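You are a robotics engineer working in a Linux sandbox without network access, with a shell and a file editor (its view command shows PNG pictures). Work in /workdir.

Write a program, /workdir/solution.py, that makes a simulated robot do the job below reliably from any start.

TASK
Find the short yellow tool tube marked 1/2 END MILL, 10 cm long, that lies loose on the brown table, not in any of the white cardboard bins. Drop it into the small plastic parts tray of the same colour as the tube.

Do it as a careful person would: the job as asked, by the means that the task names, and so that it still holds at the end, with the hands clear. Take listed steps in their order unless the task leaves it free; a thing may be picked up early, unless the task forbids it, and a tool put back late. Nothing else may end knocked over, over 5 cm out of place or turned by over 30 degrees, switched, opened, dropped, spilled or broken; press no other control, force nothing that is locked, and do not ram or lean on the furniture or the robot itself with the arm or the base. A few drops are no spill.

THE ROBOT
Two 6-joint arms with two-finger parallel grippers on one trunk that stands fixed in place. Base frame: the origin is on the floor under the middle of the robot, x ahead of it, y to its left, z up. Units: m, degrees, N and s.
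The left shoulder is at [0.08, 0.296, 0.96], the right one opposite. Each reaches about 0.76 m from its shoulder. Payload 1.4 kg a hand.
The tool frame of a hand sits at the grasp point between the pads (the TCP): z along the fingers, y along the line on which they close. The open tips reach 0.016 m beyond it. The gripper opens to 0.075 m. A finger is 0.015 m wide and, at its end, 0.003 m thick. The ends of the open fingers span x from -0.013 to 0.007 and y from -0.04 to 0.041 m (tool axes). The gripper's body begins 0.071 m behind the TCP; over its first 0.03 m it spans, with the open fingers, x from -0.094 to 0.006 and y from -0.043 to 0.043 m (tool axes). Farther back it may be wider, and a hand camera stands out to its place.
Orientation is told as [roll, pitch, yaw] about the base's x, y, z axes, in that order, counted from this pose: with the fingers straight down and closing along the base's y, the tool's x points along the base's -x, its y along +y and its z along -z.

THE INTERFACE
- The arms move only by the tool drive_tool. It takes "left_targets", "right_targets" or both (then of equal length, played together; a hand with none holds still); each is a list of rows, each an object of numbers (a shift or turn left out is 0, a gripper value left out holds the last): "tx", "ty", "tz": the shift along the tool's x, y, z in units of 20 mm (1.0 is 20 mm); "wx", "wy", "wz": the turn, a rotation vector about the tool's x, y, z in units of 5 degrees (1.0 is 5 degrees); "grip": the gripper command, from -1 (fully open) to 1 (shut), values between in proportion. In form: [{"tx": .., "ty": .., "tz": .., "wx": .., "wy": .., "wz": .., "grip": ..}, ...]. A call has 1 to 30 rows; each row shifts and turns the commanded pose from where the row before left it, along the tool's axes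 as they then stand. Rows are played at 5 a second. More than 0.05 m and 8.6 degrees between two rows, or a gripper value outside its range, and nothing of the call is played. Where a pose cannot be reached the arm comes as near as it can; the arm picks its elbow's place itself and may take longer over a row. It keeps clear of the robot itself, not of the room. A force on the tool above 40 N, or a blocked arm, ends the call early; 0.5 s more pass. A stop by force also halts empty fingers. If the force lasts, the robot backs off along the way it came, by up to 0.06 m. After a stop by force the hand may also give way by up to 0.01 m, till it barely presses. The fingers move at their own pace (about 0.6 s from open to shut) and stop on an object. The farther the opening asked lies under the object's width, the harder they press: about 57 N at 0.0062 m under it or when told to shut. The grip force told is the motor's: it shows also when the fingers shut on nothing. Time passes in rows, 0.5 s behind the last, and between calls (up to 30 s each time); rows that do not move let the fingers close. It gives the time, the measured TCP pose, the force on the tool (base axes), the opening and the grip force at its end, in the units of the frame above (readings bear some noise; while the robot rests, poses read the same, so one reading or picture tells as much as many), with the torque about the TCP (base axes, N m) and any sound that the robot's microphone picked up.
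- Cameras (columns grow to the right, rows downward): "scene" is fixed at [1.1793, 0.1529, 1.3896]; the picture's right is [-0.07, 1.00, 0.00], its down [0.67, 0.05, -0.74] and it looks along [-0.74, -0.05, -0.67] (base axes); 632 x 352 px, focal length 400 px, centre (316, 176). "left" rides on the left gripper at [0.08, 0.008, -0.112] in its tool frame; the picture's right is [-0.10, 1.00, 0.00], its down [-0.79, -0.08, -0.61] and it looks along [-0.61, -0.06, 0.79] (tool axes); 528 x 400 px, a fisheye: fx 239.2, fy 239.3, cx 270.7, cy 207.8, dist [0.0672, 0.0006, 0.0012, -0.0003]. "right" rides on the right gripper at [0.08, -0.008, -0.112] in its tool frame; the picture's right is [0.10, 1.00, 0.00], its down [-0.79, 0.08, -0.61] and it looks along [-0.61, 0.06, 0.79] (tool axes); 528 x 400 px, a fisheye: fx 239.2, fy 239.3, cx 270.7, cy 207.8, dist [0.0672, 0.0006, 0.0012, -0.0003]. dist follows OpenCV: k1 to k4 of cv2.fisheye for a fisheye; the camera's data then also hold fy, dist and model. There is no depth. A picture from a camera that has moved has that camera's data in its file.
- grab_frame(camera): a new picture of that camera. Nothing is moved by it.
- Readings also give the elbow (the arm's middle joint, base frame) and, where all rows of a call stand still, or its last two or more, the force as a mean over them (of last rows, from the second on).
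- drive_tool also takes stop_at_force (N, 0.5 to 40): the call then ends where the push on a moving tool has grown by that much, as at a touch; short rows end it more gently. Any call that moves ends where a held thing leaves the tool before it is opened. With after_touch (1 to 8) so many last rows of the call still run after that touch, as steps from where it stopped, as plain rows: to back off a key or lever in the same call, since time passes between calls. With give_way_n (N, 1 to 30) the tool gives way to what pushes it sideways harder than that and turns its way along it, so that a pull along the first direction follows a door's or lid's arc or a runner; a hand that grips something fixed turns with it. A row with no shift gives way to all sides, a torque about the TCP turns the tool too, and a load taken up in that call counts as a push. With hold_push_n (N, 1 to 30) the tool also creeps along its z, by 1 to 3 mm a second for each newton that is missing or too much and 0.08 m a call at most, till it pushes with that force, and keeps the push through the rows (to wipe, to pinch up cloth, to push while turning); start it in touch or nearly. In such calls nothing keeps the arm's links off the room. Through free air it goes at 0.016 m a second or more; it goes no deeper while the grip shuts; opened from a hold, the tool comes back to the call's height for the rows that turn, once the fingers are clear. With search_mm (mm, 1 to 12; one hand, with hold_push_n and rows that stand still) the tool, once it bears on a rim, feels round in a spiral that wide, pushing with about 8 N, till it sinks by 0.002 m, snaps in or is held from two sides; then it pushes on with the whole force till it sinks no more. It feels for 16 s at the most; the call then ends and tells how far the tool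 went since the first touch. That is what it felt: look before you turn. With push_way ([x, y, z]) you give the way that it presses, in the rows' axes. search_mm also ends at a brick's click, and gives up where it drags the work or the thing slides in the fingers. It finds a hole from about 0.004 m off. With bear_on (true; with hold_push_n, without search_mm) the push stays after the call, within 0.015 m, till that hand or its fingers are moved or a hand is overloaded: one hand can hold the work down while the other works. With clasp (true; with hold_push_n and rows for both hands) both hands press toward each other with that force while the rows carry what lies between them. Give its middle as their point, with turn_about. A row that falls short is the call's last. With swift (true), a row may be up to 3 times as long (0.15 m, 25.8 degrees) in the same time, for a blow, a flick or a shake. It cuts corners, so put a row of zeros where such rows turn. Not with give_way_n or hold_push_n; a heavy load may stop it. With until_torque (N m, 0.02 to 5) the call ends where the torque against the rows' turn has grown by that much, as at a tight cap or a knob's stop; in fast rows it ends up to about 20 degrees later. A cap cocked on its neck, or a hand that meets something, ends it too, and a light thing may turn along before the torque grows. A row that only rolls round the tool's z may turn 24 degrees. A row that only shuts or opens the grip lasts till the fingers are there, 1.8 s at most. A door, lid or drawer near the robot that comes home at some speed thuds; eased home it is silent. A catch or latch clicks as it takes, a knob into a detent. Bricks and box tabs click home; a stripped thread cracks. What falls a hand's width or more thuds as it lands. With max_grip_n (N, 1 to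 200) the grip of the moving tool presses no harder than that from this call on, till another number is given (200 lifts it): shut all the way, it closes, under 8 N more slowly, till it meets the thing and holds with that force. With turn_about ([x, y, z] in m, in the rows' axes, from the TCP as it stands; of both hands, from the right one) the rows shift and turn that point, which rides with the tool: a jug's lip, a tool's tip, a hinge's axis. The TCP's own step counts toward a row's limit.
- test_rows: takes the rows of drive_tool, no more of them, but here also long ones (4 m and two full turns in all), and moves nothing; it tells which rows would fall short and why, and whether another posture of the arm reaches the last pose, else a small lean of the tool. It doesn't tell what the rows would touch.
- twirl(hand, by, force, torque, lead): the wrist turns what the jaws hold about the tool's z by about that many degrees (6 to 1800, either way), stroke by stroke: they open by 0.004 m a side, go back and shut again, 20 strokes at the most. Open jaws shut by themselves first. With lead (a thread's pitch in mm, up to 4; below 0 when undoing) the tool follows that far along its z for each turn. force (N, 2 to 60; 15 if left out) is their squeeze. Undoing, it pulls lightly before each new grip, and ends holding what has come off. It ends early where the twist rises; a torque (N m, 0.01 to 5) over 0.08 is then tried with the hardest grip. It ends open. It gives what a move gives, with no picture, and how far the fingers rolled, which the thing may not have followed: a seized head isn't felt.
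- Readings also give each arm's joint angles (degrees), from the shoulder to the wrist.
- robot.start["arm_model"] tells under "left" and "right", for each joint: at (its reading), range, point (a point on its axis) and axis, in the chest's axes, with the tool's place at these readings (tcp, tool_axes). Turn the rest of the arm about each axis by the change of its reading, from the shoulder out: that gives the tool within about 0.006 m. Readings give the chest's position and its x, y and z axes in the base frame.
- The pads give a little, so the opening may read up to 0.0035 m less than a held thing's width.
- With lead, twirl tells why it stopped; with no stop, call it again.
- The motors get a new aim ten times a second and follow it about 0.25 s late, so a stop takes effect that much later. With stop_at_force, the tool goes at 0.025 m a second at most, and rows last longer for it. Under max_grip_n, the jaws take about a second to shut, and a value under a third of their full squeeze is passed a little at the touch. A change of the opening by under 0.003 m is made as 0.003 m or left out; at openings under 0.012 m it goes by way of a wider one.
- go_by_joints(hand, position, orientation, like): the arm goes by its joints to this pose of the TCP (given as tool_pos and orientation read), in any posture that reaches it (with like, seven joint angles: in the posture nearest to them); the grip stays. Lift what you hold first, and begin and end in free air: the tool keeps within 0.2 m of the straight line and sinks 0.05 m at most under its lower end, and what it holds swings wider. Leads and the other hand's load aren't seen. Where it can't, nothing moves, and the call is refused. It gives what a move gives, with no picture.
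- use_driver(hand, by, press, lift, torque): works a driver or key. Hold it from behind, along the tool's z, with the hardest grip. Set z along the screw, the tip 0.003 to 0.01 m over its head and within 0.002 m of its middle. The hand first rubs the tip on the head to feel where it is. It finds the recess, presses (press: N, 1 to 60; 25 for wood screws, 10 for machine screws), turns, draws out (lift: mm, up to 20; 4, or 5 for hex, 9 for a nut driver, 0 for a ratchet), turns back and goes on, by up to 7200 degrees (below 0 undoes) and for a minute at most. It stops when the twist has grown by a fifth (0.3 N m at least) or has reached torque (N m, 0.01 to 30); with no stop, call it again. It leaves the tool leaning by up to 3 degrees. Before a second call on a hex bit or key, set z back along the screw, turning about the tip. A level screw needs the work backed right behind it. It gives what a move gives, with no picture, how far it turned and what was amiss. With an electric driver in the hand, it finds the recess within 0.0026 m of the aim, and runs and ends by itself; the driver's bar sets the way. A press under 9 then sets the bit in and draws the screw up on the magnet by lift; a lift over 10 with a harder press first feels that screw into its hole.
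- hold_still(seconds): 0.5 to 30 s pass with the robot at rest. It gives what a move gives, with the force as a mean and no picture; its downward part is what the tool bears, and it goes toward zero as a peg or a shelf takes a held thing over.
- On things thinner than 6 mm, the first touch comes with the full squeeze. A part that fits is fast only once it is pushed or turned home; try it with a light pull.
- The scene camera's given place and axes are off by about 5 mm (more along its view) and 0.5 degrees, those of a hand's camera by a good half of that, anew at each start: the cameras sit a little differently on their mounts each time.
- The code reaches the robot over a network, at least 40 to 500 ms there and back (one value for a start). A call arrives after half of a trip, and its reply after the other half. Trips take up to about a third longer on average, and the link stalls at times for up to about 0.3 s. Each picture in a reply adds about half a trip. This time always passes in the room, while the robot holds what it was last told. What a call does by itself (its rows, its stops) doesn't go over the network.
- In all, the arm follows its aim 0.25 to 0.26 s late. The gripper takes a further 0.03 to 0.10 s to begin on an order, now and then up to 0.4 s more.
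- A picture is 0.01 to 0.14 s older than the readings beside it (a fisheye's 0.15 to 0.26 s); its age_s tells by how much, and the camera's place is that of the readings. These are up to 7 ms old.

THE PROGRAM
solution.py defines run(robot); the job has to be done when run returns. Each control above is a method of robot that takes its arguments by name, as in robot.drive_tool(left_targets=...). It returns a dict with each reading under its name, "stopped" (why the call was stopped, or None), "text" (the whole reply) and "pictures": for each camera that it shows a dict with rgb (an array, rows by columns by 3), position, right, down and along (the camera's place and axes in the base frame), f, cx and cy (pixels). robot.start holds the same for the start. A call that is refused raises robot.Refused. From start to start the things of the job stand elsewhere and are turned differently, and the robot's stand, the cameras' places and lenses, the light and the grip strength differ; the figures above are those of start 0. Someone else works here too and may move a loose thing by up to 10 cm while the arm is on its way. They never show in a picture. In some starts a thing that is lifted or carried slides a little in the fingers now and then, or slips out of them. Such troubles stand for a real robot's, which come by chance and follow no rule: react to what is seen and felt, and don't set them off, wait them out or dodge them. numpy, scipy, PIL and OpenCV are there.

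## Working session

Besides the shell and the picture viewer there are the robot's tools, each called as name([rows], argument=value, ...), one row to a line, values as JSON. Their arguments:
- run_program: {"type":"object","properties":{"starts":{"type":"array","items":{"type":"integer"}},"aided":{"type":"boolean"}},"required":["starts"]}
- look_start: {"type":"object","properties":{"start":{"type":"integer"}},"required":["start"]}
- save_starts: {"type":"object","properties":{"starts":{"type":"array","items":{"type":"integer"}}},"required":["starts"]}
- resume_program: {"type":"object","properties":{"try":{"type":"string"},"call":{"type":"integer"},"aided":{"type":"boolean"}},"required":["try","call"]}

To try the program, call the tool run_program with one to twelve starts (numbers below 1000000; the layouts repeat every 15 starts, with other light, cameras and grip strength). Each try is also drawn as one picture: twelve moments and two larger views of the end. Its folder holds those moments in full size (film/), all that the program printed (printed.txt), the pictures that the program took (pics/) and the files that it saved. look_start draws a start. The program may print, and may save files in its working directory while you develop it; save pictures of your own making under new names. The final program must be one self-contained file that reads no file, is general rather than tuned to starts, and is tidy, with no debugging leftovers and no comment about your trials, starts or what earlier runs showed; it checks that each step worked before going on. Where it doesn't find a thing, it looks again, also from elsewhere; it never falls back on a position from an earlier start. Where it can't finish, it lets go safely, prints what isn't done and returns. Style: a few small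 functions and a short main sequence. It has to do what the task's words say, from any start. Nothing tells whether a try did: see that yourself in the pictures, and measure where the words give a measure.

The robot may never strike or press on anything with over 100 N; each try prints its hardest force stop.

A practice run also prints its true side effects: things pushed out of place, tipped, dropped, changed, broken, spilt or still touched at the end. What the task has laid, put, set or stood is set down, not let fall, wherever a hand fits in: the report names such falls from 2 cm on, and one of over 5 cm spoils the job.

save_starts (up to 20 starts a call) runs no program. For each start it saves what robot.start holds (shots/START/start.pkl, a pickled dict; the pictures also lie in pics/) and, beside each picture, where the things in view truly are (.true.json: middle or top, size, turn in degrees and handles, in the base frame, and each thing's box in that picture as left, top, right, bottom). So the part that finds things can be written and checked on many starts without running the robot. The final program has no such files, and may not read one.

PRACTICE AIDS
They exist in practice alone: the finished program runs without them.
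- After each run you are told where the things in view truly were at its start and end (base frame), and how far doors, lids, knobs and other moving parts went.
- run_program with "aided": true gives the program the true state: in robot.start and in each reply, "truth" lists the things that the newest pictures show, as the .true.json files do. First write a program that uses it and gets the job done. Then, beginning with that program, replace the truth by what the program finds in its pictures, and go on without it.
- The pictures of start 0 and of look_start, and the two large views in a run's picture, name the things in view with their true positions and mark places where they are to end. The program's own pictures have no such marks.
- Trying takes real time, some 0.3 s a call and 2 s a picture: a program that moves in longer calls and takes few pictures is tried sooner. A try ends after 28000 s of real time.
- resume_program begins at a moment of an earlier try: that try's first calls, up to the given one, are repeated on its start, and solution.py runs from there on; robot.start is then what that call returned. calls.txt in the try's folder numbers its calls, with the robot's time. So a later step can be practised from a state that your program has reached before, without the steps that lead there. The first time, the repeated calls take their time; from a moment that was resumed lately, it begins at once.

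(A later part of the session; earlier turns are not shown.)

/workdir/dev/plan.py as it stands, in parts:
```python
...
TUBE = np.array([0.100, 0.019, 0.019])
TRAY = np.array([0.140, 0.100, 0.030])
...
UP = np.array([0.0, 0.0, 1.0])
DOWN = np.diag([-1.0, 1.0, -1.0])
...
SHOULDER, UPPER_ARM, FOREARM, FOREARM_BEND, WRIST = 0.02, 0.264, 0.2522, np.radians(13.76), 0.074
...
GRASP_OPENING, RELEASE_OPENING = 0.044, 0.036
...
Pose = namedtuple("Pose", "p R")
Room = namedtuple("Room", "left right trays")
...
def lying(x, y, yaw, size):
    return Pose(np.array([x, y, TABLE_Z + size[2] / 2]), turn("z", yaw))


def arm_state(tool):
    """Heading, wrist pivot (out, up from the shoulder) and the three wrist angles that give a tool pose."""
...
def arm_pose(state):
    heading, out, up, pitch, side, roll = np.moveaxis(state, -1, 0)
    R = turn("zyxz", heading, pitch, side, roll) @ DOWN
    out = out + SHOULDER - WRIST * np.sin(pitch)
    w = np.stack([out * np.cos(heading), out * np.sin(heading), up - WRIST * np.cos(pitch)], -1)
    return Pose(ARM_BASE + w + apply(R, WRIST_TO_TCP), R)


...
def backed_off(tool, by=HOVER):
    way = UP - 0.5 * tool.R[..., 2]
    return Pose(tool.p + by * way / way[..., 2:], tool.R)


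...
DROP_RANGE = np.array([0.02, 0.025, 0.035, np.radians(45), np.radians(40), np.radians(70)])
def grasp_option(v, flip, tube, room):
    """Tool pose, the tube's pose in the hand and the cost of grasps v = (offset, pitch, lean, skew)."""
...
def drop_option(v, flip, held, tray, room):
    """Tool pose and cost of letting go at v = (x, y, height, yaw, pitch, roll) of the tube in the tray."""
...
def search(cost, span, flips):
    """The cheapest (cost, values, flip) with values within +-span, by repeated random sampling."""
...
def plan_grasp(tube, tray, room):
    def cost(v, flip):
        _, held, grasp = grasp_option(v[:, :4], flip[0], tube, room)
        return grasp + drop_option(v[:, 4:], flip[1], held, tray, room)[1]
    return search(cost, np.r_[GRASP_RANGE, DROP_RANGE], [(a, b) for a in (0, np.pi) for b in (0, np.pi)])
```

```bash
cd /workdir; cat > dev/motion.py <<'E'


def within_reach(tool):
    state = arm_state(tool)
    span = np.hypot(state[..., 1], state[..., 2])
    state[..., 1:3] *= np.minimum(1, (UPPER_ARM + FOREARM - 0.0015) / span)[..., None]
    return arm_pose(state)


def turn_between(a, b):
    return Rotation.from_matrix(a.R.T @ b.R).as_rotvec(degrees=True)


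def line(a, b, step, arch=0.0):
    """Poses along a straight (or arched) way, with the wrist joints turning evenly."""
    start, end = arm_state(a), arm_state(b)
    count = max((np.linalg.norm(b.p - a.p) + 2 * arch) / step, np.degrees(np.linalg.norm((end - start)[3:])) / 5.5, 1)
    t = np.linspace(0, 1, int(np.ceil(count)) + 1)[1:, None]
    p = a.p + t * (b.p - a.p) + arch * np.sin(np.pi * t) * UP
    return within_reach(Pose(p, arm_pose(start + t * (end - start)).R))


def read_pose(reading, side):
    R = Rotation.from_euler("xyz", reading[side + "_orientation"], degrees=True).as_matrix()
    return Pose(np.array(reading[side + "_tool_pos"]), R @ DOWN)


def row(a, b):
    shift, spin = a.R.T @ (b.p - a.p) / 0.02, turn_between(a, b) / 5
    return dict(zip(("tx", "ty", "tz", "wx", "wy", "wz"), map(float, np.r_[shift, spin])))


class Hand:
    """The left hand. `aim` is the commanded pose, which the soft joints trail."""

    def __init__(self, robot):
        self.robot = robot
        self.note(robot.start)
        self.aim = self.pose

    def note(self, reading):
        self.pose, self.width = read_pose(reading, "left"), reading["left_grip_width"]
        self.reading = reading

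    def play(self, rows, **options):
        reading = self.robot.drive_tool(left_targets=rows, **options)
        self.note(reading)
        if reading["stopped"] or "out of reach" in reading["text"]:
            print("CUT", reading["stopped"], [l for l in reading["text"].split("\n") if "reach" in l])
            self.aim = self.pose
        return not reading["stopped"]

    def follow(self, path):
        poses = [self.aim] + [Pose(p, R) for p, R in zip(*path)]
        for first in range(0, len(poses) - 1, 30):
            part = poses[first:first + 31]
            self.aim = part[-1]
            if not self.play([row(a, b) for a, b in zip(part, part[1:])]):
                return False
        return True

    def move(self, target, step=0.015, arch=0.0):
        return self.follow(line(self.aim, target, step, arch))

    def settle(self, target, within=0.003, tries=3):
        """Shift the aim by what the tool still lacks."""
        for _ in range(tries):
            lack = target.p - self.pose.p
            print("   lack", np.round(lack * 1000, 1), np.round(turn_between(self.pose, target), 1))
            if np.linalg.norm(lack) < within:
                break
            if not self.move(Pose(self.aim.p + lack, self.aim.R), step=0.006):
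                return False
        return True

    def open(self, width):
        self.play([{"grip": 1 - 2 * width / 0.075}])

    def close(self):
        self.play([{"grip": 1.0}, {}, {}], max_grip_n=25)
E
cat dev/plan.py dev/motion.py > solution.py; cat >> solution.py <<'E'

import pickle
LOG=[]
def snap(robot,hand,tag):
    out={'tag':tag,'pose':tuple(hand.pose),'aim':tuple(hand.aim),'width':hand.width}
    for c in ('scene','left'):
        r=robot.grab_frame(camera=c); out[c]=r['pictures'][c]; out['truth_'+c]=r['truth']
    LOG.append(out); pickle.dump(LOG,open('log.pkl','wb'))
    T=out['truth_scene']+out['truth_left']
    print(tag,hand.reading['clock'],hand.pose.p,hand.width,hand.reading['left_force'],[(t['centre'],t['yaw'],t['tilt']) for t in T if t['name']=='tool tube' and t['centre'][1]<.23][:1])
    return T
def things(T):
    tube=[t for t in T if t['name']=='tool tube' and t['centre'][1]<.23][0]
    tray=sorted([t for t in T if t['name']=='parts tray'],key=lambda t:t['centre'][0])[0]
    return lying(*tube['centre'][:2],np.radians(tube['yaw']),TUBE),lying(*tray['centre'][:2],np.radians(tray['yaw']),TRAY)
def run(robot):
    np.set_printoptions(precision=4,suppress=True)
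    hand=Hand(robot)
    r=read_pose(robot.start,'right'); d=r.R.T@(np.array([0.21,-0.18,1.04])-r.p)/6/0.02
    robot.drive_tool(right_targets=[dict(tx=d[0],ty=d[1],tz=d[2])]*6)
    T=robot.start['truth']; tube,tray=things(T)
    left=[t['centre'][1]-0.05+0.0115 for t in T if t['name']=='tool tube' and t.get('size')==[0.16,0.025,0.025]][0]
    room=Room(left,left-.388,[tray])
    c,v,f=plan_grasp(tube,tray,room);g,held,_=grasp_option(v[:4],f[0],tube,room)
    hand.open(GRASP_OPENING)
    hand.move(backed_off(g,0.14),step=0.025)
    tube,tray=things(snap(robot,hand,'high'));room=Room(left,left-.388,[tray])
    c,v,f=plan_grasp(tube,tray,room);g,held,_=grasp_option(v[:4],f[0],tube,room)
    print('plan',c,v,f)
    hand.move(backed_off(g))
    snap(robot,hand,'hover')
    hand.move(backed_off(g,0.025));hand.settle(backed_off(g,0.025))
    snap(robot,hand,'near')
    hand.move(Pose(hand.aim.p+g.p-backed_off(g,0.025).p,g.R),step=0.006)
    hand.settle(Pose(g.p-0.003*UP,g.R),tries=2)
    snap(robot,hand,'down')
    hand.close()
    snap(robot,hand,'closed')
    hand.move(backed_off(g,0.075),step=0.012)
    _,tray=things(snap(robot,hand,'lifted'));room=Room(left,left-.388,[tray])
    c,v,f=search(lambda v,flip:drop_option(v,flip,held,tray,room)[1],DROP_RANGE,(0,np.pi))
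    d,_=drop_option(v,f,held,tray,room)
    print('drop',c,v,f)
    hand.move(backed_off(d))
    snap(robot,hand,'over')
    hand.move(d,step=0.008);hand.settle(d)
    snap(robot,hand,'low')
    hand.open(RELEASE_OPENING)
    hand.move(backed_off(d,0.1))
    snap(robot,hand,'after')
E
```

```text
(no output)
```

run_program(starts=[0,1,2,3,8,9], aided=true)

```text
start 0: the program ran to its end; ended at 36 s after 33 calls; force stops 0; side effects: none; picture: runs/006_start0/film.png
truly, at the start (base frame, m): tool tube middle [0.513, 0.188, 0.749], turned -18.0 degrees; parts tray middle [0.762, 0.06, 0.755], turned 150.0 degrees; tool tube middle [0.533, 0.427, 0.753], turned -177.0 degrees; drill bit middle [0.595, 0.363, 0.748], turned -176.0 degrees; tool tube middle [0.62, 0.32, 0.756], turned 3.0 degrees; lot bin middle [0.591, 0.404, 0.838], turned -90.0 degrees
truly, at the end (base frame, m): tool tube middle [0.765, 0.058, 0.752], turned -52.0 degrees; parts tray middle [0.762, 0.06, 0.755], turned 150.0 degrees; flange nut middle [0.89, 0.09, 0.751], turned -50.0 degrees; flange nut middle [0.89, 0.13, 0.751], turned -70.0 degrees; flange nut middle [0.89, 0.17, 0.751], turned -90.0 degrees; parts tray middle [0.91, 0.13, 0.755], turned -90.0 degrees; flange nut middle [0.93, 0.09, 0.751], turned 10.0 degrees; flange nut middle [0.93, 0.13, 0.751], turned -10.0 degrees; flange nut middle [0.93, 0.17, 0.751], turned -30.0 degrees; tool tube middle [0.62, 0.32, 0.756], turned 3.0 degrees; drill bit middle [0.595, 0.363, 0.748], turned -176.0 degrees; small carton middle [0.887, 0.348, 0.76], turned 38.0 degrees; lot bin middle [0.591, 0.404, 0.838], turned -90.0 degrees; tool tube middle [0.533, 0.427, 0.753], turned -177.0 degrees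; drill bit middle [0.62, 0.463, 0.747], turned -176.0 degrees; setup block middle [0.87, 0.467, 0.782], turned -27.0 degrees
high 5.8 [0.4637 0.2042 0.9013] 0.0439 [-3.9, 0.5, 1.6] [([0.513, 0.188, 0.749], -18.0, 0)]
plan 4.810643550573758 [-0.0132 -0.653   0.0154  0.0195  0.0007  0.0016 -0.0224 -0.223  -0.3588
  0.4169] (0, 3.141592653589793)
hover 8.9 [0.4825 0.1991 0.8185] 0.0439 [-1.3, 1.3, 3.5] [([0.513, 0.188, 0.749], -18.0, 0)]
   lack [ 0.9 -1.8 -1.9] [ 0.4 -0.   0.4]
near 10.9 [0.4868 0.1976 0.7819] 0.0439 [-4.6, 1.4, 2.6] [([0.513, 0.188, 0.749], -18.0, 0)]
   lack [  4.4  -2.8 -10.6] [ 0.3 -0.3  0.3]
   lack [ 4.2 -1.6 -9. ] [ 0.3 -1.1  0.3]
down 15.5 [0.4894 0.1959 0.76  ] 0.0436 [-17.8, 5.9, 25.3] [([0.513, 0.188, 0.749], -18.0, 0)]
closed 18.9 [0.4916 0.187  0.76  ] 0.0185 [-14.1, 3.6, 22.3] [([0.516, 0.183, 0.75], -18.0, 0)]
lifted 22.0 [0.4748 0.1973 0.8246] 0.0185 [4.1, -0.8, -2.2] [([0.498, 0.192, 0.811], -17.0, 1)]
drop 3.360086096488394 [ 0.0003  0.0011 -0.023  -0.2317 -0.3477  0.4322] 3.141592653589793
over 27.2 [0.722  0.0846 0.8442] 0.0185 [-13.0, 5.0, 1.0] [([0.745, 0.071, 0.835], -44.0, 31)]
   lack [ 0.7 -3.7  1.2] [-0.2 -0.7  0.1]
   lack [-0.9  0.  -0.2] [-0.3 -0.5 -0. ]
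low 31.1 [0.7449 0.0722 0.7852] 0.0185 [-8.6, 3.7, 2.0] [([0.762, 0.059, 0.771], -44.0, 31)]
after 35.2 [0.7103 0.0839 0.8762] 0.0356 [9.6, -3.5, -1.2] [([0.765, 0.058, 0.752], -52.0, 0)]

start 1: the program ran to its end; ended at 45 s after 36 calls; force stops 0; side effects: none; picture: runs/006_start1/film.png
truly, at the start (base frame, m): tool tube middle [0.628, 0.175, 0.749], turned -12.0 degrees; parts tray middle [0.574, -0.045, 0.755], turned -116.0 degrees; tool tube middle [0.533, 0.377, 0.753], turned -177.0 degrees; drill bit middle [0.596, 0.312, 0.748], turned -176.0 degrees; tool tube middle [0.62, 0.27, 0.756], turned 3.0 degrees; lot bin middle [0.591, 0.353, 0.838], turned -90.0 degrees; tool tube middle [0.527, 0.515, 0.759], turned -4.0 degrees; drill bit middle [0.62, 0.413, 0.747], turned -176.0 degrees; tool tube middle [0.623, 0.446, 0.756], turned 0.0 degrees; tool tube middle [0.531, 0.563, 0.753], turned 7.0 degrees
truly, at the end (base frame, m): tool tube middle [0.589, -0.044, 0.752], turned -91.0 degrees; parts tray middle [0.574, -0.045, 0.755], turned -116.0 degrees; flange nut middle [0.846, -0.01, 0.751], turned -50.0 degrees; flange nut middle [0.846, 0.03, 0.751], turned -70.0 degrees; flange nut middle [0.846, 0.07, 0.751], turned -90.0 degrees; tool tube middle [0.62, 0.27, 0.756], turned 3.0 degrees; parts tray middle [0.866, 0.03, 0.755], turned -90.0 degrees; flange nut middle [0.886, -0.01, 0.751], turned 10.0 degrees; flange nut middle [0.886, 0.03, 0.751], turned -10.0 degrees; flange nut middle [0.886, 0.07, 0.751], turned -30.0 degrees; drill bit middle [0.596, 0.312, 0.748], turned -176.0 degrees; lot bin middle [0.591, 0.353, 0.838], turned -90.0 degrees; tool tube middle [0.533, 0.377, 0.753], turned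 -177.0 degrees
high 7.0 [0.6044 0.1707 0.902 ] 0.0441 [-12.8, 4.6, -2.4] [([0.628, 0.175, 0.749], -12.0, 0)]
plan 3.545465191875154 [ 0.0062 -0.4611  0.2019  0.0307  0.      0.0016 -0.0294  0.2661 -0.1685
  0.2834] (0, 0)
hover 10.6 [0.6185 0.1696 0.8269] 0.0441 [-8.7, 2.4, 0.5] [([0.628, 0.175, 0.749], -12.0, 0)]
   lack [-0.8  1.3 -7.7] [0.  0.3 0.3]
   lack [-2.2  0.7 -2.8] [0.  0.8 0.4]
   lack [ 2.2 -0.6  6.5] [0.  0.  0.2]
near 16.6 [0.6232 0.1727 0.7815] 0.0441 [-7.6, 1.5, -0.6] [([0.628, 0.175, 0.749], -12.0, 0)]
   lack [ 2.2 -0.1 -7.8] [ 0.1 -0.1  0.1]
   lack [ 1.9 -0.  -7.3] [ 0.1 -0.5 -0.1]
down 21.8 [0.6255 0.1736 0.7619] 0.0441 [-12.4, 2.0, 7.1] [([0.628, 0.175, 0.749], -12.0, 0)]
closed 25.6 [0.6398 0.1703 0.7606] 0.0186 [-3.2, 0.7, 4.3] [([0.63, 0.172, 0.752], -14.0, 14)]
lifted 29.2 [0.6107 0.1749 0.8165] 0.0186 [-2.8, 1.8, -2.8] [([0.6, 0.181, 0.807], -14.0, 15)]
drop 1.2026966274420055 [ 0.      0.0016 -0.0305  0.3111 -0.1868  0.2568] 0
over 34.2 [ 0.5716 -0.0255  0.8424] 0.0186 [5.2, -2.4, -0.2] [([0.578, -0.02, 0.83], -100.0, 18)]
   lack [ 2.  -5.1 -0.5] [-0.4 -0.4  0.3]
   lack [-1.8  1.5  0.2] [ 0.  -0.1 -0. ]
low 38.8 [ 0.5754 -0.0449  0.7801] 0.0186 [-12.0, 6.6, 0.9] [([0.583, -0.039, 0.768], -101.0, 19)]
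after 43.4 [ 0.5669 -0.0208  0.8654] 0.0357 [-1.0, -1.0, -2.0] [([0.589, -0.044, 0.752], -91.0, 0)]

start 2: the program ran to its end; ended at 46 s after 34 calls; force stops 0; side effects: none; picture: runs/006_start2/film.png
truly, at the start (base frame, m): tool tube middle [0.715, 0.161, 0.749], turned -20.0 degrees; parts tray middle [0.593, -0.061, 0.755], turned -151.0 degrees; tool tube middle [0.533, 0.377, 0.753], turned -177.0 degrees; tool tube middle [0.62, 0.27, 0.756], turned 3.0 degrees; drill bit middle [0.595, 0.313, 0.748], turned -176.0 degrees
truly, at the end (base frame, m): tool tube middle [0.586, -0.055, 0.752], turned 15.0 degrees; parts tray middle [0.593, -0.061, 0.755], turned -151.0 degrees; flange nut middle [0.849, -0.01, 0.751], turned -50.0 degrees; flange nut middle [0.849, 0.03, 0.751], turned -70.0 degrees; flange nut middle [0.849, 0.07, 0.751], turned -90.0 degrees; parts tray middle [0.869, 0.03, 0.755], turned -90.0 degrees; flange nut middle [0.889, -0.01, 0.751], turned 10.0 degrees; tool tube middle [0.62, 0.27, 0.756], turned 3.0 degrees; flange nut middle [0.889, 0.03, 0.751], turned -10.0 degrees; flange nut middle [0.889, 0.07, 0.751], turned -30.0 degrees; drill bit middle [0.595, 0.313, 0.748], turned -176.0 degrees; lot bin middle [0.591, 0.354, 0.838], turned -90.0 degrees
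high 7.8 [0.6669 0.163  0.8986] 0.044 [-13.6, 3.4, -1.3] [([0.715, 0.161, 0.749], -20.0, 0)]
plan 5.112806046743383 [-0.0002 -0.7854  0.1449  0.1328  0.0002  0.0018 -0.0229 -0.1315 -0.1415
 -0.1729] (0, 3.141592653589793)
hover 11.5 [0.6891 0.1617 0.8195] 0.044 [-13.2, 2.7, 1.5] [([0.715, 0.161, 0.749], -20.0, 0)]
   lack [ 1.3  2.4 -4.7] [ 0.1 -0.2  0.1]
   lack [-0.4 -1.5  0.3] [ 0.3 -0.3  0.2]
near 15.2 [0.7002 0.1643 0.7797] 0.044 [-9.1, 1.3, 2.0] [([0.715, 0.161, 0.749], -20.0, 0)]
   lack [-2.2 -1.5 -7.7] [0.4 0.3 0.2]
   lack [-5.   0.7 -8. ] [0.4 1.3 0.3]
down 20.8 [0.7111 0.1617 0.759 ] 0.044 [4.5, -0.6, 4.7] [([0.715, 0.161, 0.749], -20.0, 0)]
closed 24.6 [0.7132 0.1595 0.7574] 0.0186 [6.8, -1.6, 3.0] [([0.717, 0.161, 0.751], -13.0, 8)]
lifted 28.4 [0.6845 0.165  0.8153] 0.0186 [8.3, -1.5, -2.9] [([0.688, 0.168, 0.806], -13.0, 9)]
drop 0.9975495645501151 [ 0.      0.0019 -0.0278 -0.2911 -0.1564 -0.0422] 3.141592653589793
over 34.0 [ 0.565  -0.0666  0.8369] 0.0186 [-4.7, 5.9, 0.3] [([0.571, -0.063, 0.827], 11.0, 5)]
   lack [ 3.5 -1.1  0.3] [ 0.5 -0.6 -0.5]
   lack [-1.4  1.2 -1. ] [ 0.2 -0.3 -0.1]
low 38.6 [ 0.586  -0.0657  0.7786] 0.0186 [-6.8, 6.5, 0.9] [([0.59, -0.063, 0.769], 12.0, 5)]
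after 44.4 [ 0.555  -0.0697  0.8679] 0.0356 [-3.0, 4.6, -0.9] [([0.586, -0.055, 0.752], 15.0, 0)]

start 3: the program ran to its end; ended at 48 s after 38 calls; force stops 0; side effects: none; picture: runs/006_start3/film.png
truly, at the start (base frame, m): tool tube middle [0.536, 0.11, 0.749], turned -45.0 degrees; parts tray middle [0.653, -0.106, 0.755], turned -3.0 degrees; tool tube middle [0.527, 0.515, 0.759], turned -4.0 degrees; tool tube middle [0.533, 0.377, 0.753], turned -177.0 degrees; end mill middle [0.503, 0.594, 0.75], turned -1.0 degrees; tool tube middle [0.531, 0.563, 0.753], turned 7.0 degrees; tool tube middle [0.504, 0.633, 0.756], turned -168.0 degrees; tool tube middle [0.522, 0.687, 0.759], turned 8.0 degrees; lot bin middle [0.591, 0.353, 0.838], turned -90.0 degrees; tool tube middle [0.623, 0.446, 0.756], turned 0.0 degrees; drill bit middle [0.62, 0.413, 0.747], turned -176.0 degrees; drill bit middle [0.596, 0.312, 0.748], turned -176.0 degrees; lot bin middle [0.595, 0.602, 0.838], turned -90.0 degrees; tool tube middle [0.62, 0.27, 0.756], turned 3.0 degrees
truly, at the end (base frame, m): tool tube middle [0.654, -0.096, 0.752], turned -5.0 degrees; parts tray middle [0.642, -0.097, 0.755], turned -2.0 degrees; flange nut middle [0.834, -0.01, 0.751], turned -50.0 degrees; parts tray middle [0.854, 0.03, 0.755], turned -90.0 degrees; flange nut middle [0.874, -0.01, 0.751], turned 10.0 degrees; flange nut middle [0.874, 0.03, 0.751], turned -10.0 degrees; flange nut middle [0.874, 0.07, 0.751], turned -30.0 degrees; tool tube middle [0.62, 0.27, 0.756], turned 3.0 degrees; drill bit middle [0.596, 0.312, 0.748], turned -176.0 degrees; lot bin middle [0.591, 0.353, 0.838], turned -90.0 degrees
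high 8.1 [0.5176 0.1257 0.9009] 0.0439 [-7.9, 3.3, -2.3] [([0.536, 0.11, 0.749], -45.0, 0)]
plan 4.388513399121306 [ 0.006  -0.4526  0.0829  0.0716 -0.0008  0.0022 -0.0324 -0.0001 -0.5302
 -0.3803] (0, 0)
hover 11.6 [0.5288 0.1171 0.8259] 0.0439 [-1.3, -0.4, 2.5] [([0.536, 0.11, 0.749], -45.0, 0)]
   lack [-0.6 -3.9 -7.2] [0.3 0.4 0.1]
   lack [1.9 1.  2.8] [-0.1 -0.   0.1]
   lack [-2.3  2.2 -1. ] [0.1 0.7 0.1]
near 17.2 [0.5341 0.1097 0.7831] 0.0439 [5.6, -1.9, 0.2] [([0.536, 0.11, 0.749], -45.0, 0)]
   lack [  1.1  -1.3 -10.2] [0.  0.2 0.2]
   lack [ 1.1 -0.3 -9.4] [-0.1 -0.1  0.2]
down 22.6 [0.534  0.11   0.7621] 0.0439 [-9.4, 5.3, 11.6] [([0.536, 0.11, 0.749], -45.0, 0)]
closed 26.4 [0.5365 0.1057 0.7625] 0.0185 [-0.8, 0.4, 10.6] [([0.542, 0.113, 0.75], -41.0, 0)]
lifted 30.0 [0.5206 0.1157 0.8198] 0.0185 [-3.4, 1.8, -3.3] [([0.525, 0.121, 0.803], -42.0, 2)]
drop 3.3461371875233965 [-0.0006  0.0023 -0.0327 -0.0002 -0.5365 -0.3783] 0
over 35.0 [ 0.6305 -0.0864  0.8507] 0.0185 [-12.7, 9.3, 0.5] [([0.645, -0.077, 0.827], -5.0, 34)]
   lack [ -4.2  -4.2 -10.2] [0.1 0.5 0. ]
   lack [ -4.6   3.4 -10.1] [-0.3  1.6  0.3]
   lack [ -5.8   8.4 -11. ] [-1.8  4.2  0.8]
low 42.3 [ 0.6504 -0.1082  0.8028] 0.0185 [6.8, -4.8, 2.6] [([0.661, -0.105, 0.78], -3.0, 39)]
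after 47.1 [ 0.6186 -0.0886  0.8818] 0.0356 [11.7, -10.1, -2.2] [([0.654, -0.096, 0.752], -5.0, 0)]

start 8: the program crashed; ended at 2 s after 1 calls; force stops 0; side effects: none; picture: runs/006_start8/film.png
truly, at the start (base frame, m): tool tube middle [0.525, 0.149, 0.749], turned -63.0 degrees; parts tray middle [0.708, -0.006, 0.755], turned -66.0 degrees
truly, at the end (base frame, m): tool tube middle [0.525, 0.149, 0.749], turned -63.0 degrees; parts tray middle [0.708, -0.006, 0.755], turned -66.0 degrees
Traceback (most recent call last):
  File "solution.py", line 296, in run
    left=[t['centre'][1]-0.05+0.0115 for t in T if t['name']=='tool tube' and t.get('size')==[0.16,0.025,0.025]][0]
         ~~~~~~~~~~~~~~~~~~~~~~~~~~~~~~~~~~~~~~~~~~~~~~~~~~~~~~~~~~~~~~~~~~~~~~~~~~~~~~~~~~~~~~~~~~~~~~~~~~~~~~~^^^
IndexError: list index out of range

start 9: the program ran to its end; ended at 34 s after 34 calls; force stops 0; side effects: none; picture: runs/006_start9/film.png
truly, at the start (base frame, m): tool tube middle [0.494, 0.155, 0.749], turned -91.0 degrees; parts tray middle [0.596, 0.006, 0.755], turned -63.0 degrees; tool tube middle [0.533, 0.377, 0.753], turned -177.0 degrees; drill bit middle [0.596, 0.312, 0.748], turned -176.0 degrees; tool tube middle [0.62, 0.27, 0.756], turned 3.0 degrees; lot bin middle [0.591, 0.353, 0.838], turned -90.0 degrees; drill bit middle [0.62, 0.413, 0.747], turned -176.0 degrees; tool tube middle [0.527, 0.515, 0.759], turned -4.0 degrees; tool tube middle [0.623, 0.446, 0.756], turned 0.0 degrees
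truly, at the end (base frame, m): tool tube middle [0.606, 0.007, 0.752], turned 118.0 degrees; parts tray middle [0.596, 0.006, 0.755], turned -63.0 degrees; flange nut middle [0.799, 0.03, 0.751], turned -70.0 degrees; flange nut middle [0.799, -0.01, 0.751], turned -50.0 degrees; flange nut middle [0.799, 0.07, 0.751], turned -90.0 degrees; tool tube middle [0.62, 0.27, 0.756], turned 3.0 degrees; parts tray middle [0.819, 0.03, 0.755], turned -90.0 degrees; flange nut middle [0.839, 0.03, 0.751], turned -10.0 degrees; flange nut middle [0.839, -0.01, 0.751], turned 10.0 degrees; flange nut middle [0.839, 0.07, 0.751], turned -30.0 degrees; drill bit middle [0.596, 0.312, 0.748], turned -176.0 degrees; lot bin middle [0.591, 0.353, 0.838], turned -90.0 degrees; tool tube middle [0.533, 0.377, 0.753], turned -177.0 degrees; drill bit middle [0.62, 0.413, 0.747], turned -176.0 degrees; tool tube middle [0.623, 0.446, 0.756], turned 0.0 degrees
CUT None ['left hand out of reach, approached as far as the arm can: row 18 (row 18: joint 4 at its end (1 is at the shoulder); short by 0.006 m and 2.0 degrees)']
high 7.4 [0.4878 0.1316 0.9019] 0.044 [3.2, 0.1, 1.3] [([0.494, 0.155, 0.749], -91.0, 0)]
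plan 0.9488559027537751 [-0.0042 -0.3697  0.0067 -0.04    0.      0.0026 -0.0324  0.0113 -0.1676
  0.1356] (3.141592653589793, 0)
hover 9.9 [0.4951 0.1346 0.8201] 0.044 [3.3, -1.7, 1.3] [([0.494, 0.155, 0.749], -91.0, 0)]
   lack [-2.   3.2 -4. ] [-0.5 -0.2  0.2]
   lack [-0.4 -0.6  2. ] [-0.2 -0.1  0.2]
near 12.1 [0.4939 0.1423 0.7799] 0.044 [-0.5, -1.0, 1.6] [([0.494, 0.155, 0.749], -91.0, 0)]
   lack [-1.1  1.2 -3.2] [-0.6 -0.2  0.1]
   lack [-1.2  1.  -3.1] [-0.7 -0.3  0. ]
down 15.5 [0.4948 0.1438 0.757 ] 0.044 [5.3, -4.9, 5.8] [([0.494, 0.155, 0.749], -91.0, 0)]
closed 18.3 [0.4892 0.1448 0.7562] 0.0184 [2.7, -2.8, 4.9] [([0.492, 0.155, 0.75], -91.0, 4)]
lifted 20.6 [0.4861 0.1362 0.8155] 0.0184 [-0.5, 1.5, -3.2] [([0.49, 0.149, 0.808], -91.0, 2)]
drop 0.5184945627318468 [-0.0001  0.0029 -0.035   0.0004 -0.166   0.1288] 0
over 27.1 [0.5825 0.0305 0.8131] 0.0184 [-0.9, 0.7, -0.4] [([0.588, 0.018, 0.811], 121.0, 12)]
   lack [ 3.3 -5.9  3.8] [ 0.  -1.3  0.5]
   lack [-1.9  2.2 -0.1] [ 0.1 -0.7  0. ]
low 30.5 [0.5945 0.0148 0.7724] 0.0184 [-7.6, 3.9, 0.0] [([0.6, 0.002, 0.771], 120.0, 13)]
after 33.9 [0.5777 0.0317 0.8561] 0.0356 [-0.9, 0.6, -2.5] [([0.606, 0.007, 0.752], 118.0, 0)]
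```

```bash
cd /workdir; cat > dev/sheet.py <<'E'
import sys,pickle,cv2,numpy as np
rows=[]
tags=sys.argv[1].split(',');cam=sys.argv[2]
for d in sys.argv[3:]:
    L=pickle.load(open(f'runs/{d}/log.pkl','rb'))
    ims=[]
    for t in tags:
        e=[e for e in L if e['tag']==t][0]
        im=e[cam]['rgb']
        im=im[40:340,90:450] if cam=='left' else im[100:352,130:490]
        ims.append(cv2.putText(im.copy(),t,(5,20),0,.7,(255,0,0),2))
    rows.append(np.hstack(ims))
cv2.imwrite('/tmp/m0.png' if cam=='left' else '/tmp/m1.png',np.vstack(rows)[...,::-1])
E
python3 dev/sheet.py hover,lifted,over,low,after left 006_start0 006_start1 006_start3 006_start9;python3 dev/sheet.py hover,lifted,over,low,after scene 006_start0 006_start1 006_start3 006_start9
```

```text
(no output)
```

View /tmp/m0.png

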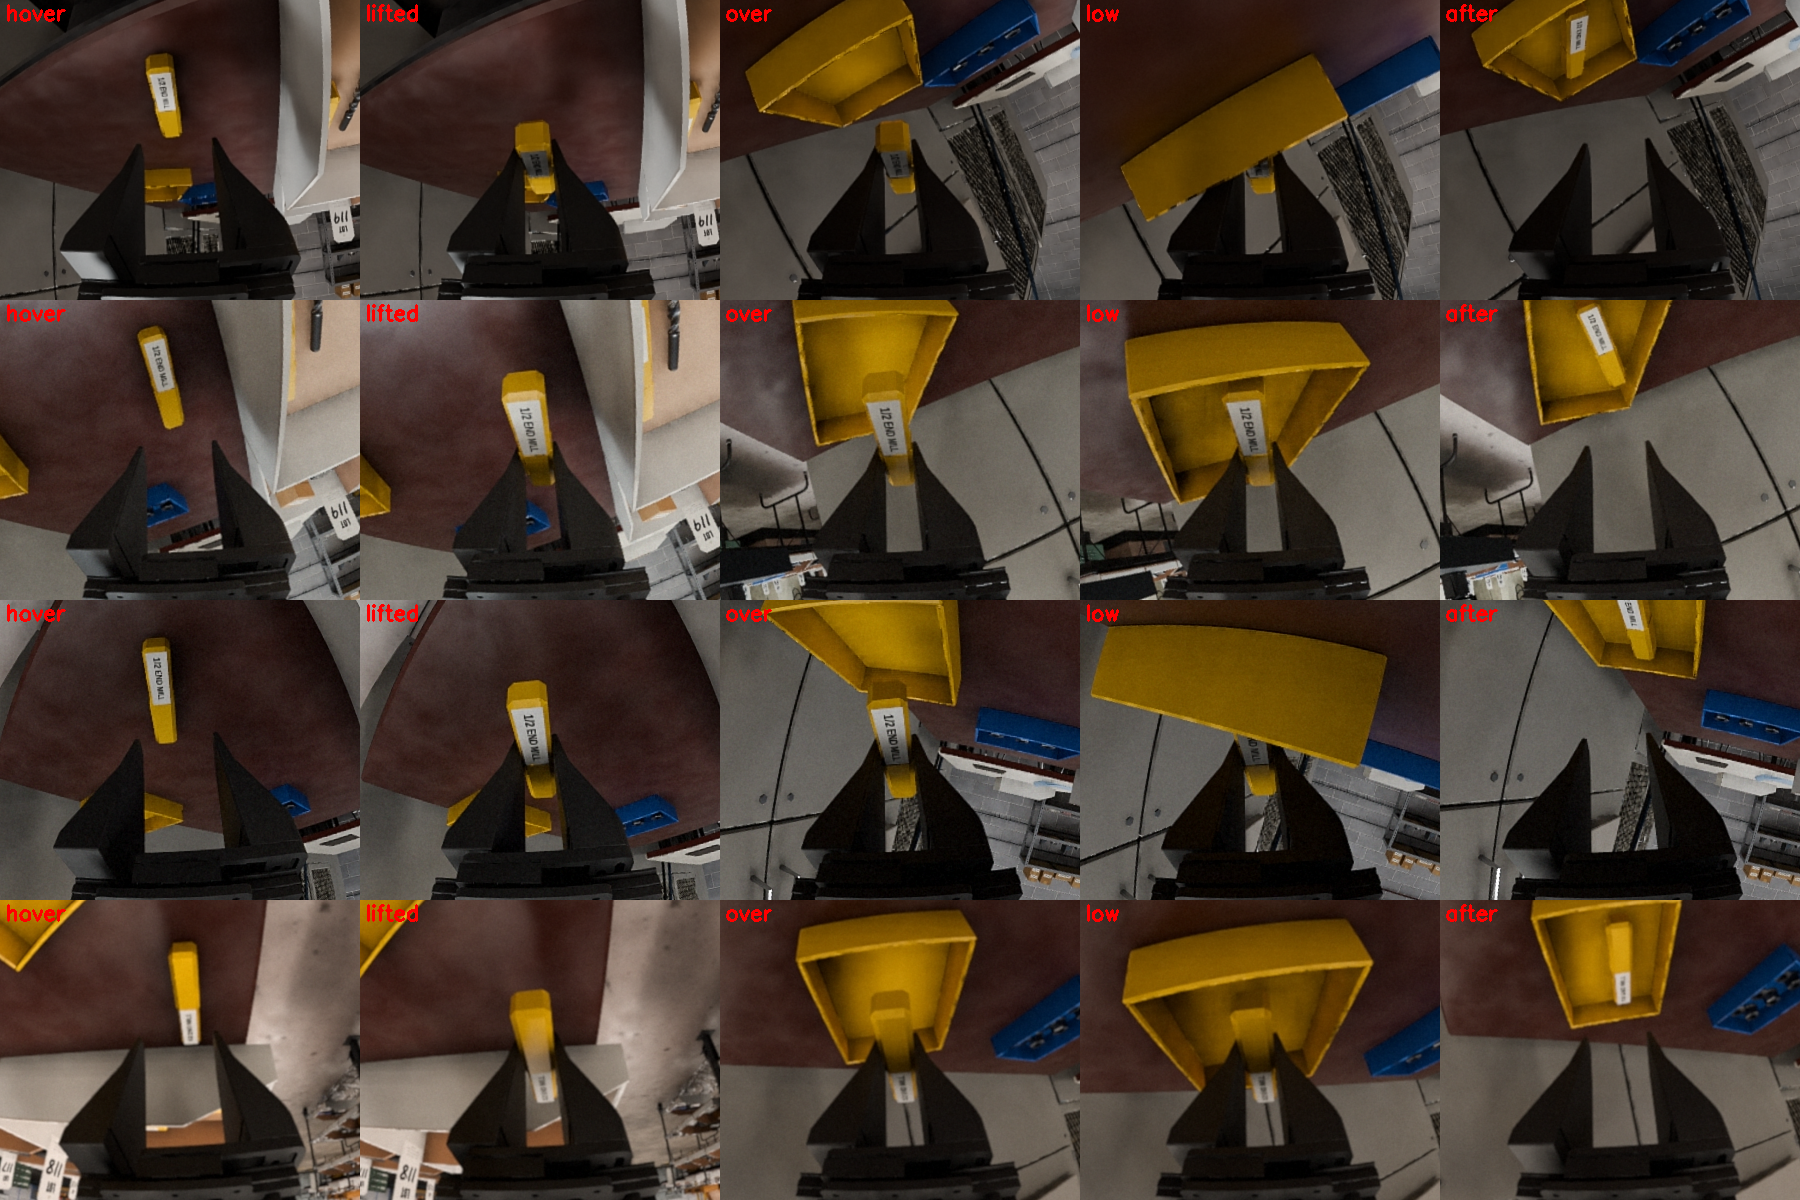

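View /tmp/m1.png

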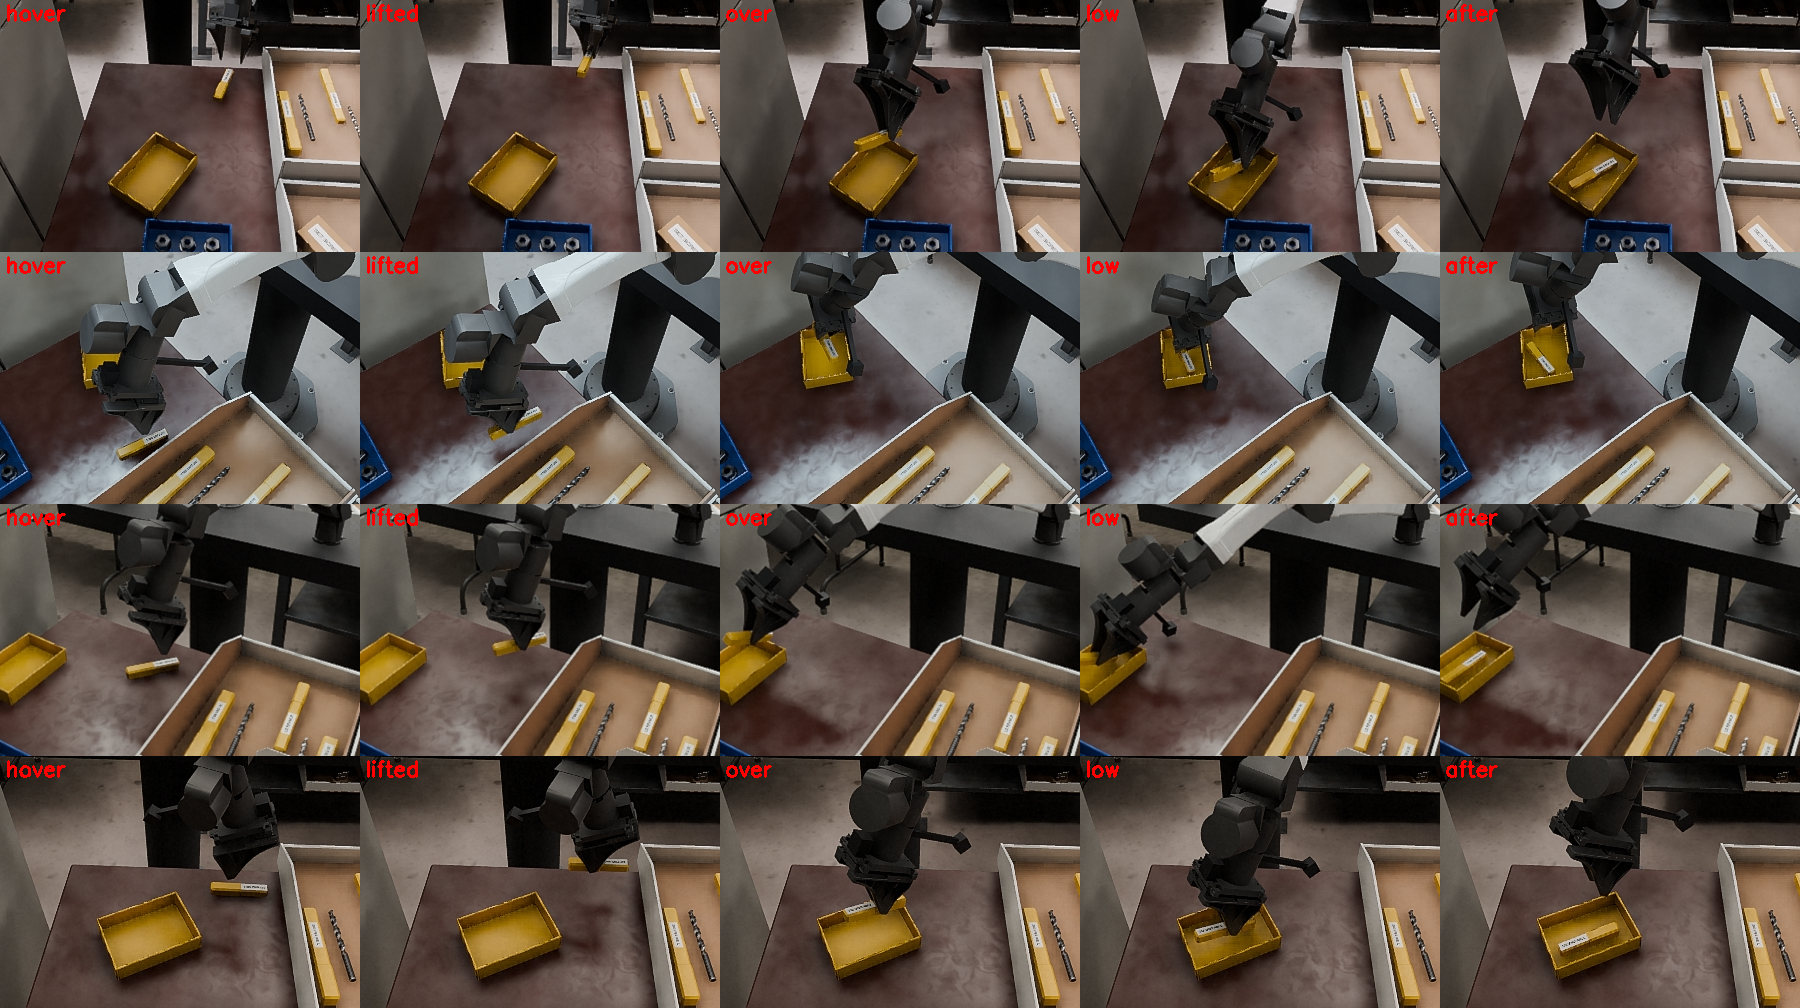

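```bash
cd /workdir; python3 - <<'E'
s=open('solution.py').read()
s=s.replace("""    left=[t['centre'][1]-0.05+0.0115 for t in T if t['name']=='tool tube' and t.get('size')==[0.16,0.025,0.025]][0]""",
"""    left=[t['centre'][1]-0.1455 for t in T if t['name']=='tool tube' and t.get('size')==[0.16,0.019,0.019]][0]""")
s=s.replace("""            print("   lack", np.round(lack * 1000, 1), np.round(turn_between(self.pose, target), 1))\n""","")
s=s.replace("hand.settle(Pose(g.p-0.003*UP,g.R),tries=2)","hand.move(Pose(hand.aim.p-0.008*UP,g.R))")
s=s.replace("hand.move(d,step=0.008);hand.settle(d)","d=Pose(d.p+0.012*UP,d.R);hand.move(Pose(d.p+0.02*UP,d.R));snap(robot,hand,'mid');hand.move(d,step=0.008);hand.settle(d,tries=1)")
s=s.replace("    hand.move(backed_off(d,0.1))","    hand.move(Pose(d.p+0.05*UP,d.R));hand.move(backed_off(d,0.1))")
s=s.replace("    print('plan',c,v,f)\n","").replace("    print('drop',c,v,f)\n","")
s=s.replace("    print(tag,hand.reading['clock']","""    t=[t for t in T if t['name']=='tool tube' and t['centre'][1]<.23][:1]
    if t and tag in('closed','lifted','over','mid','low','after','down'): print(tag,np.round(1000*hand.pose.R.T@(np.array(t[0]['centre'])-hand.pose.p)),hand.width,t[0]['tilt'],end=' | ')
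    if 0: print(tag,hand.reading['clock']""")
open('solution.py','w').write(s)
E
```

```text
(no output)
```

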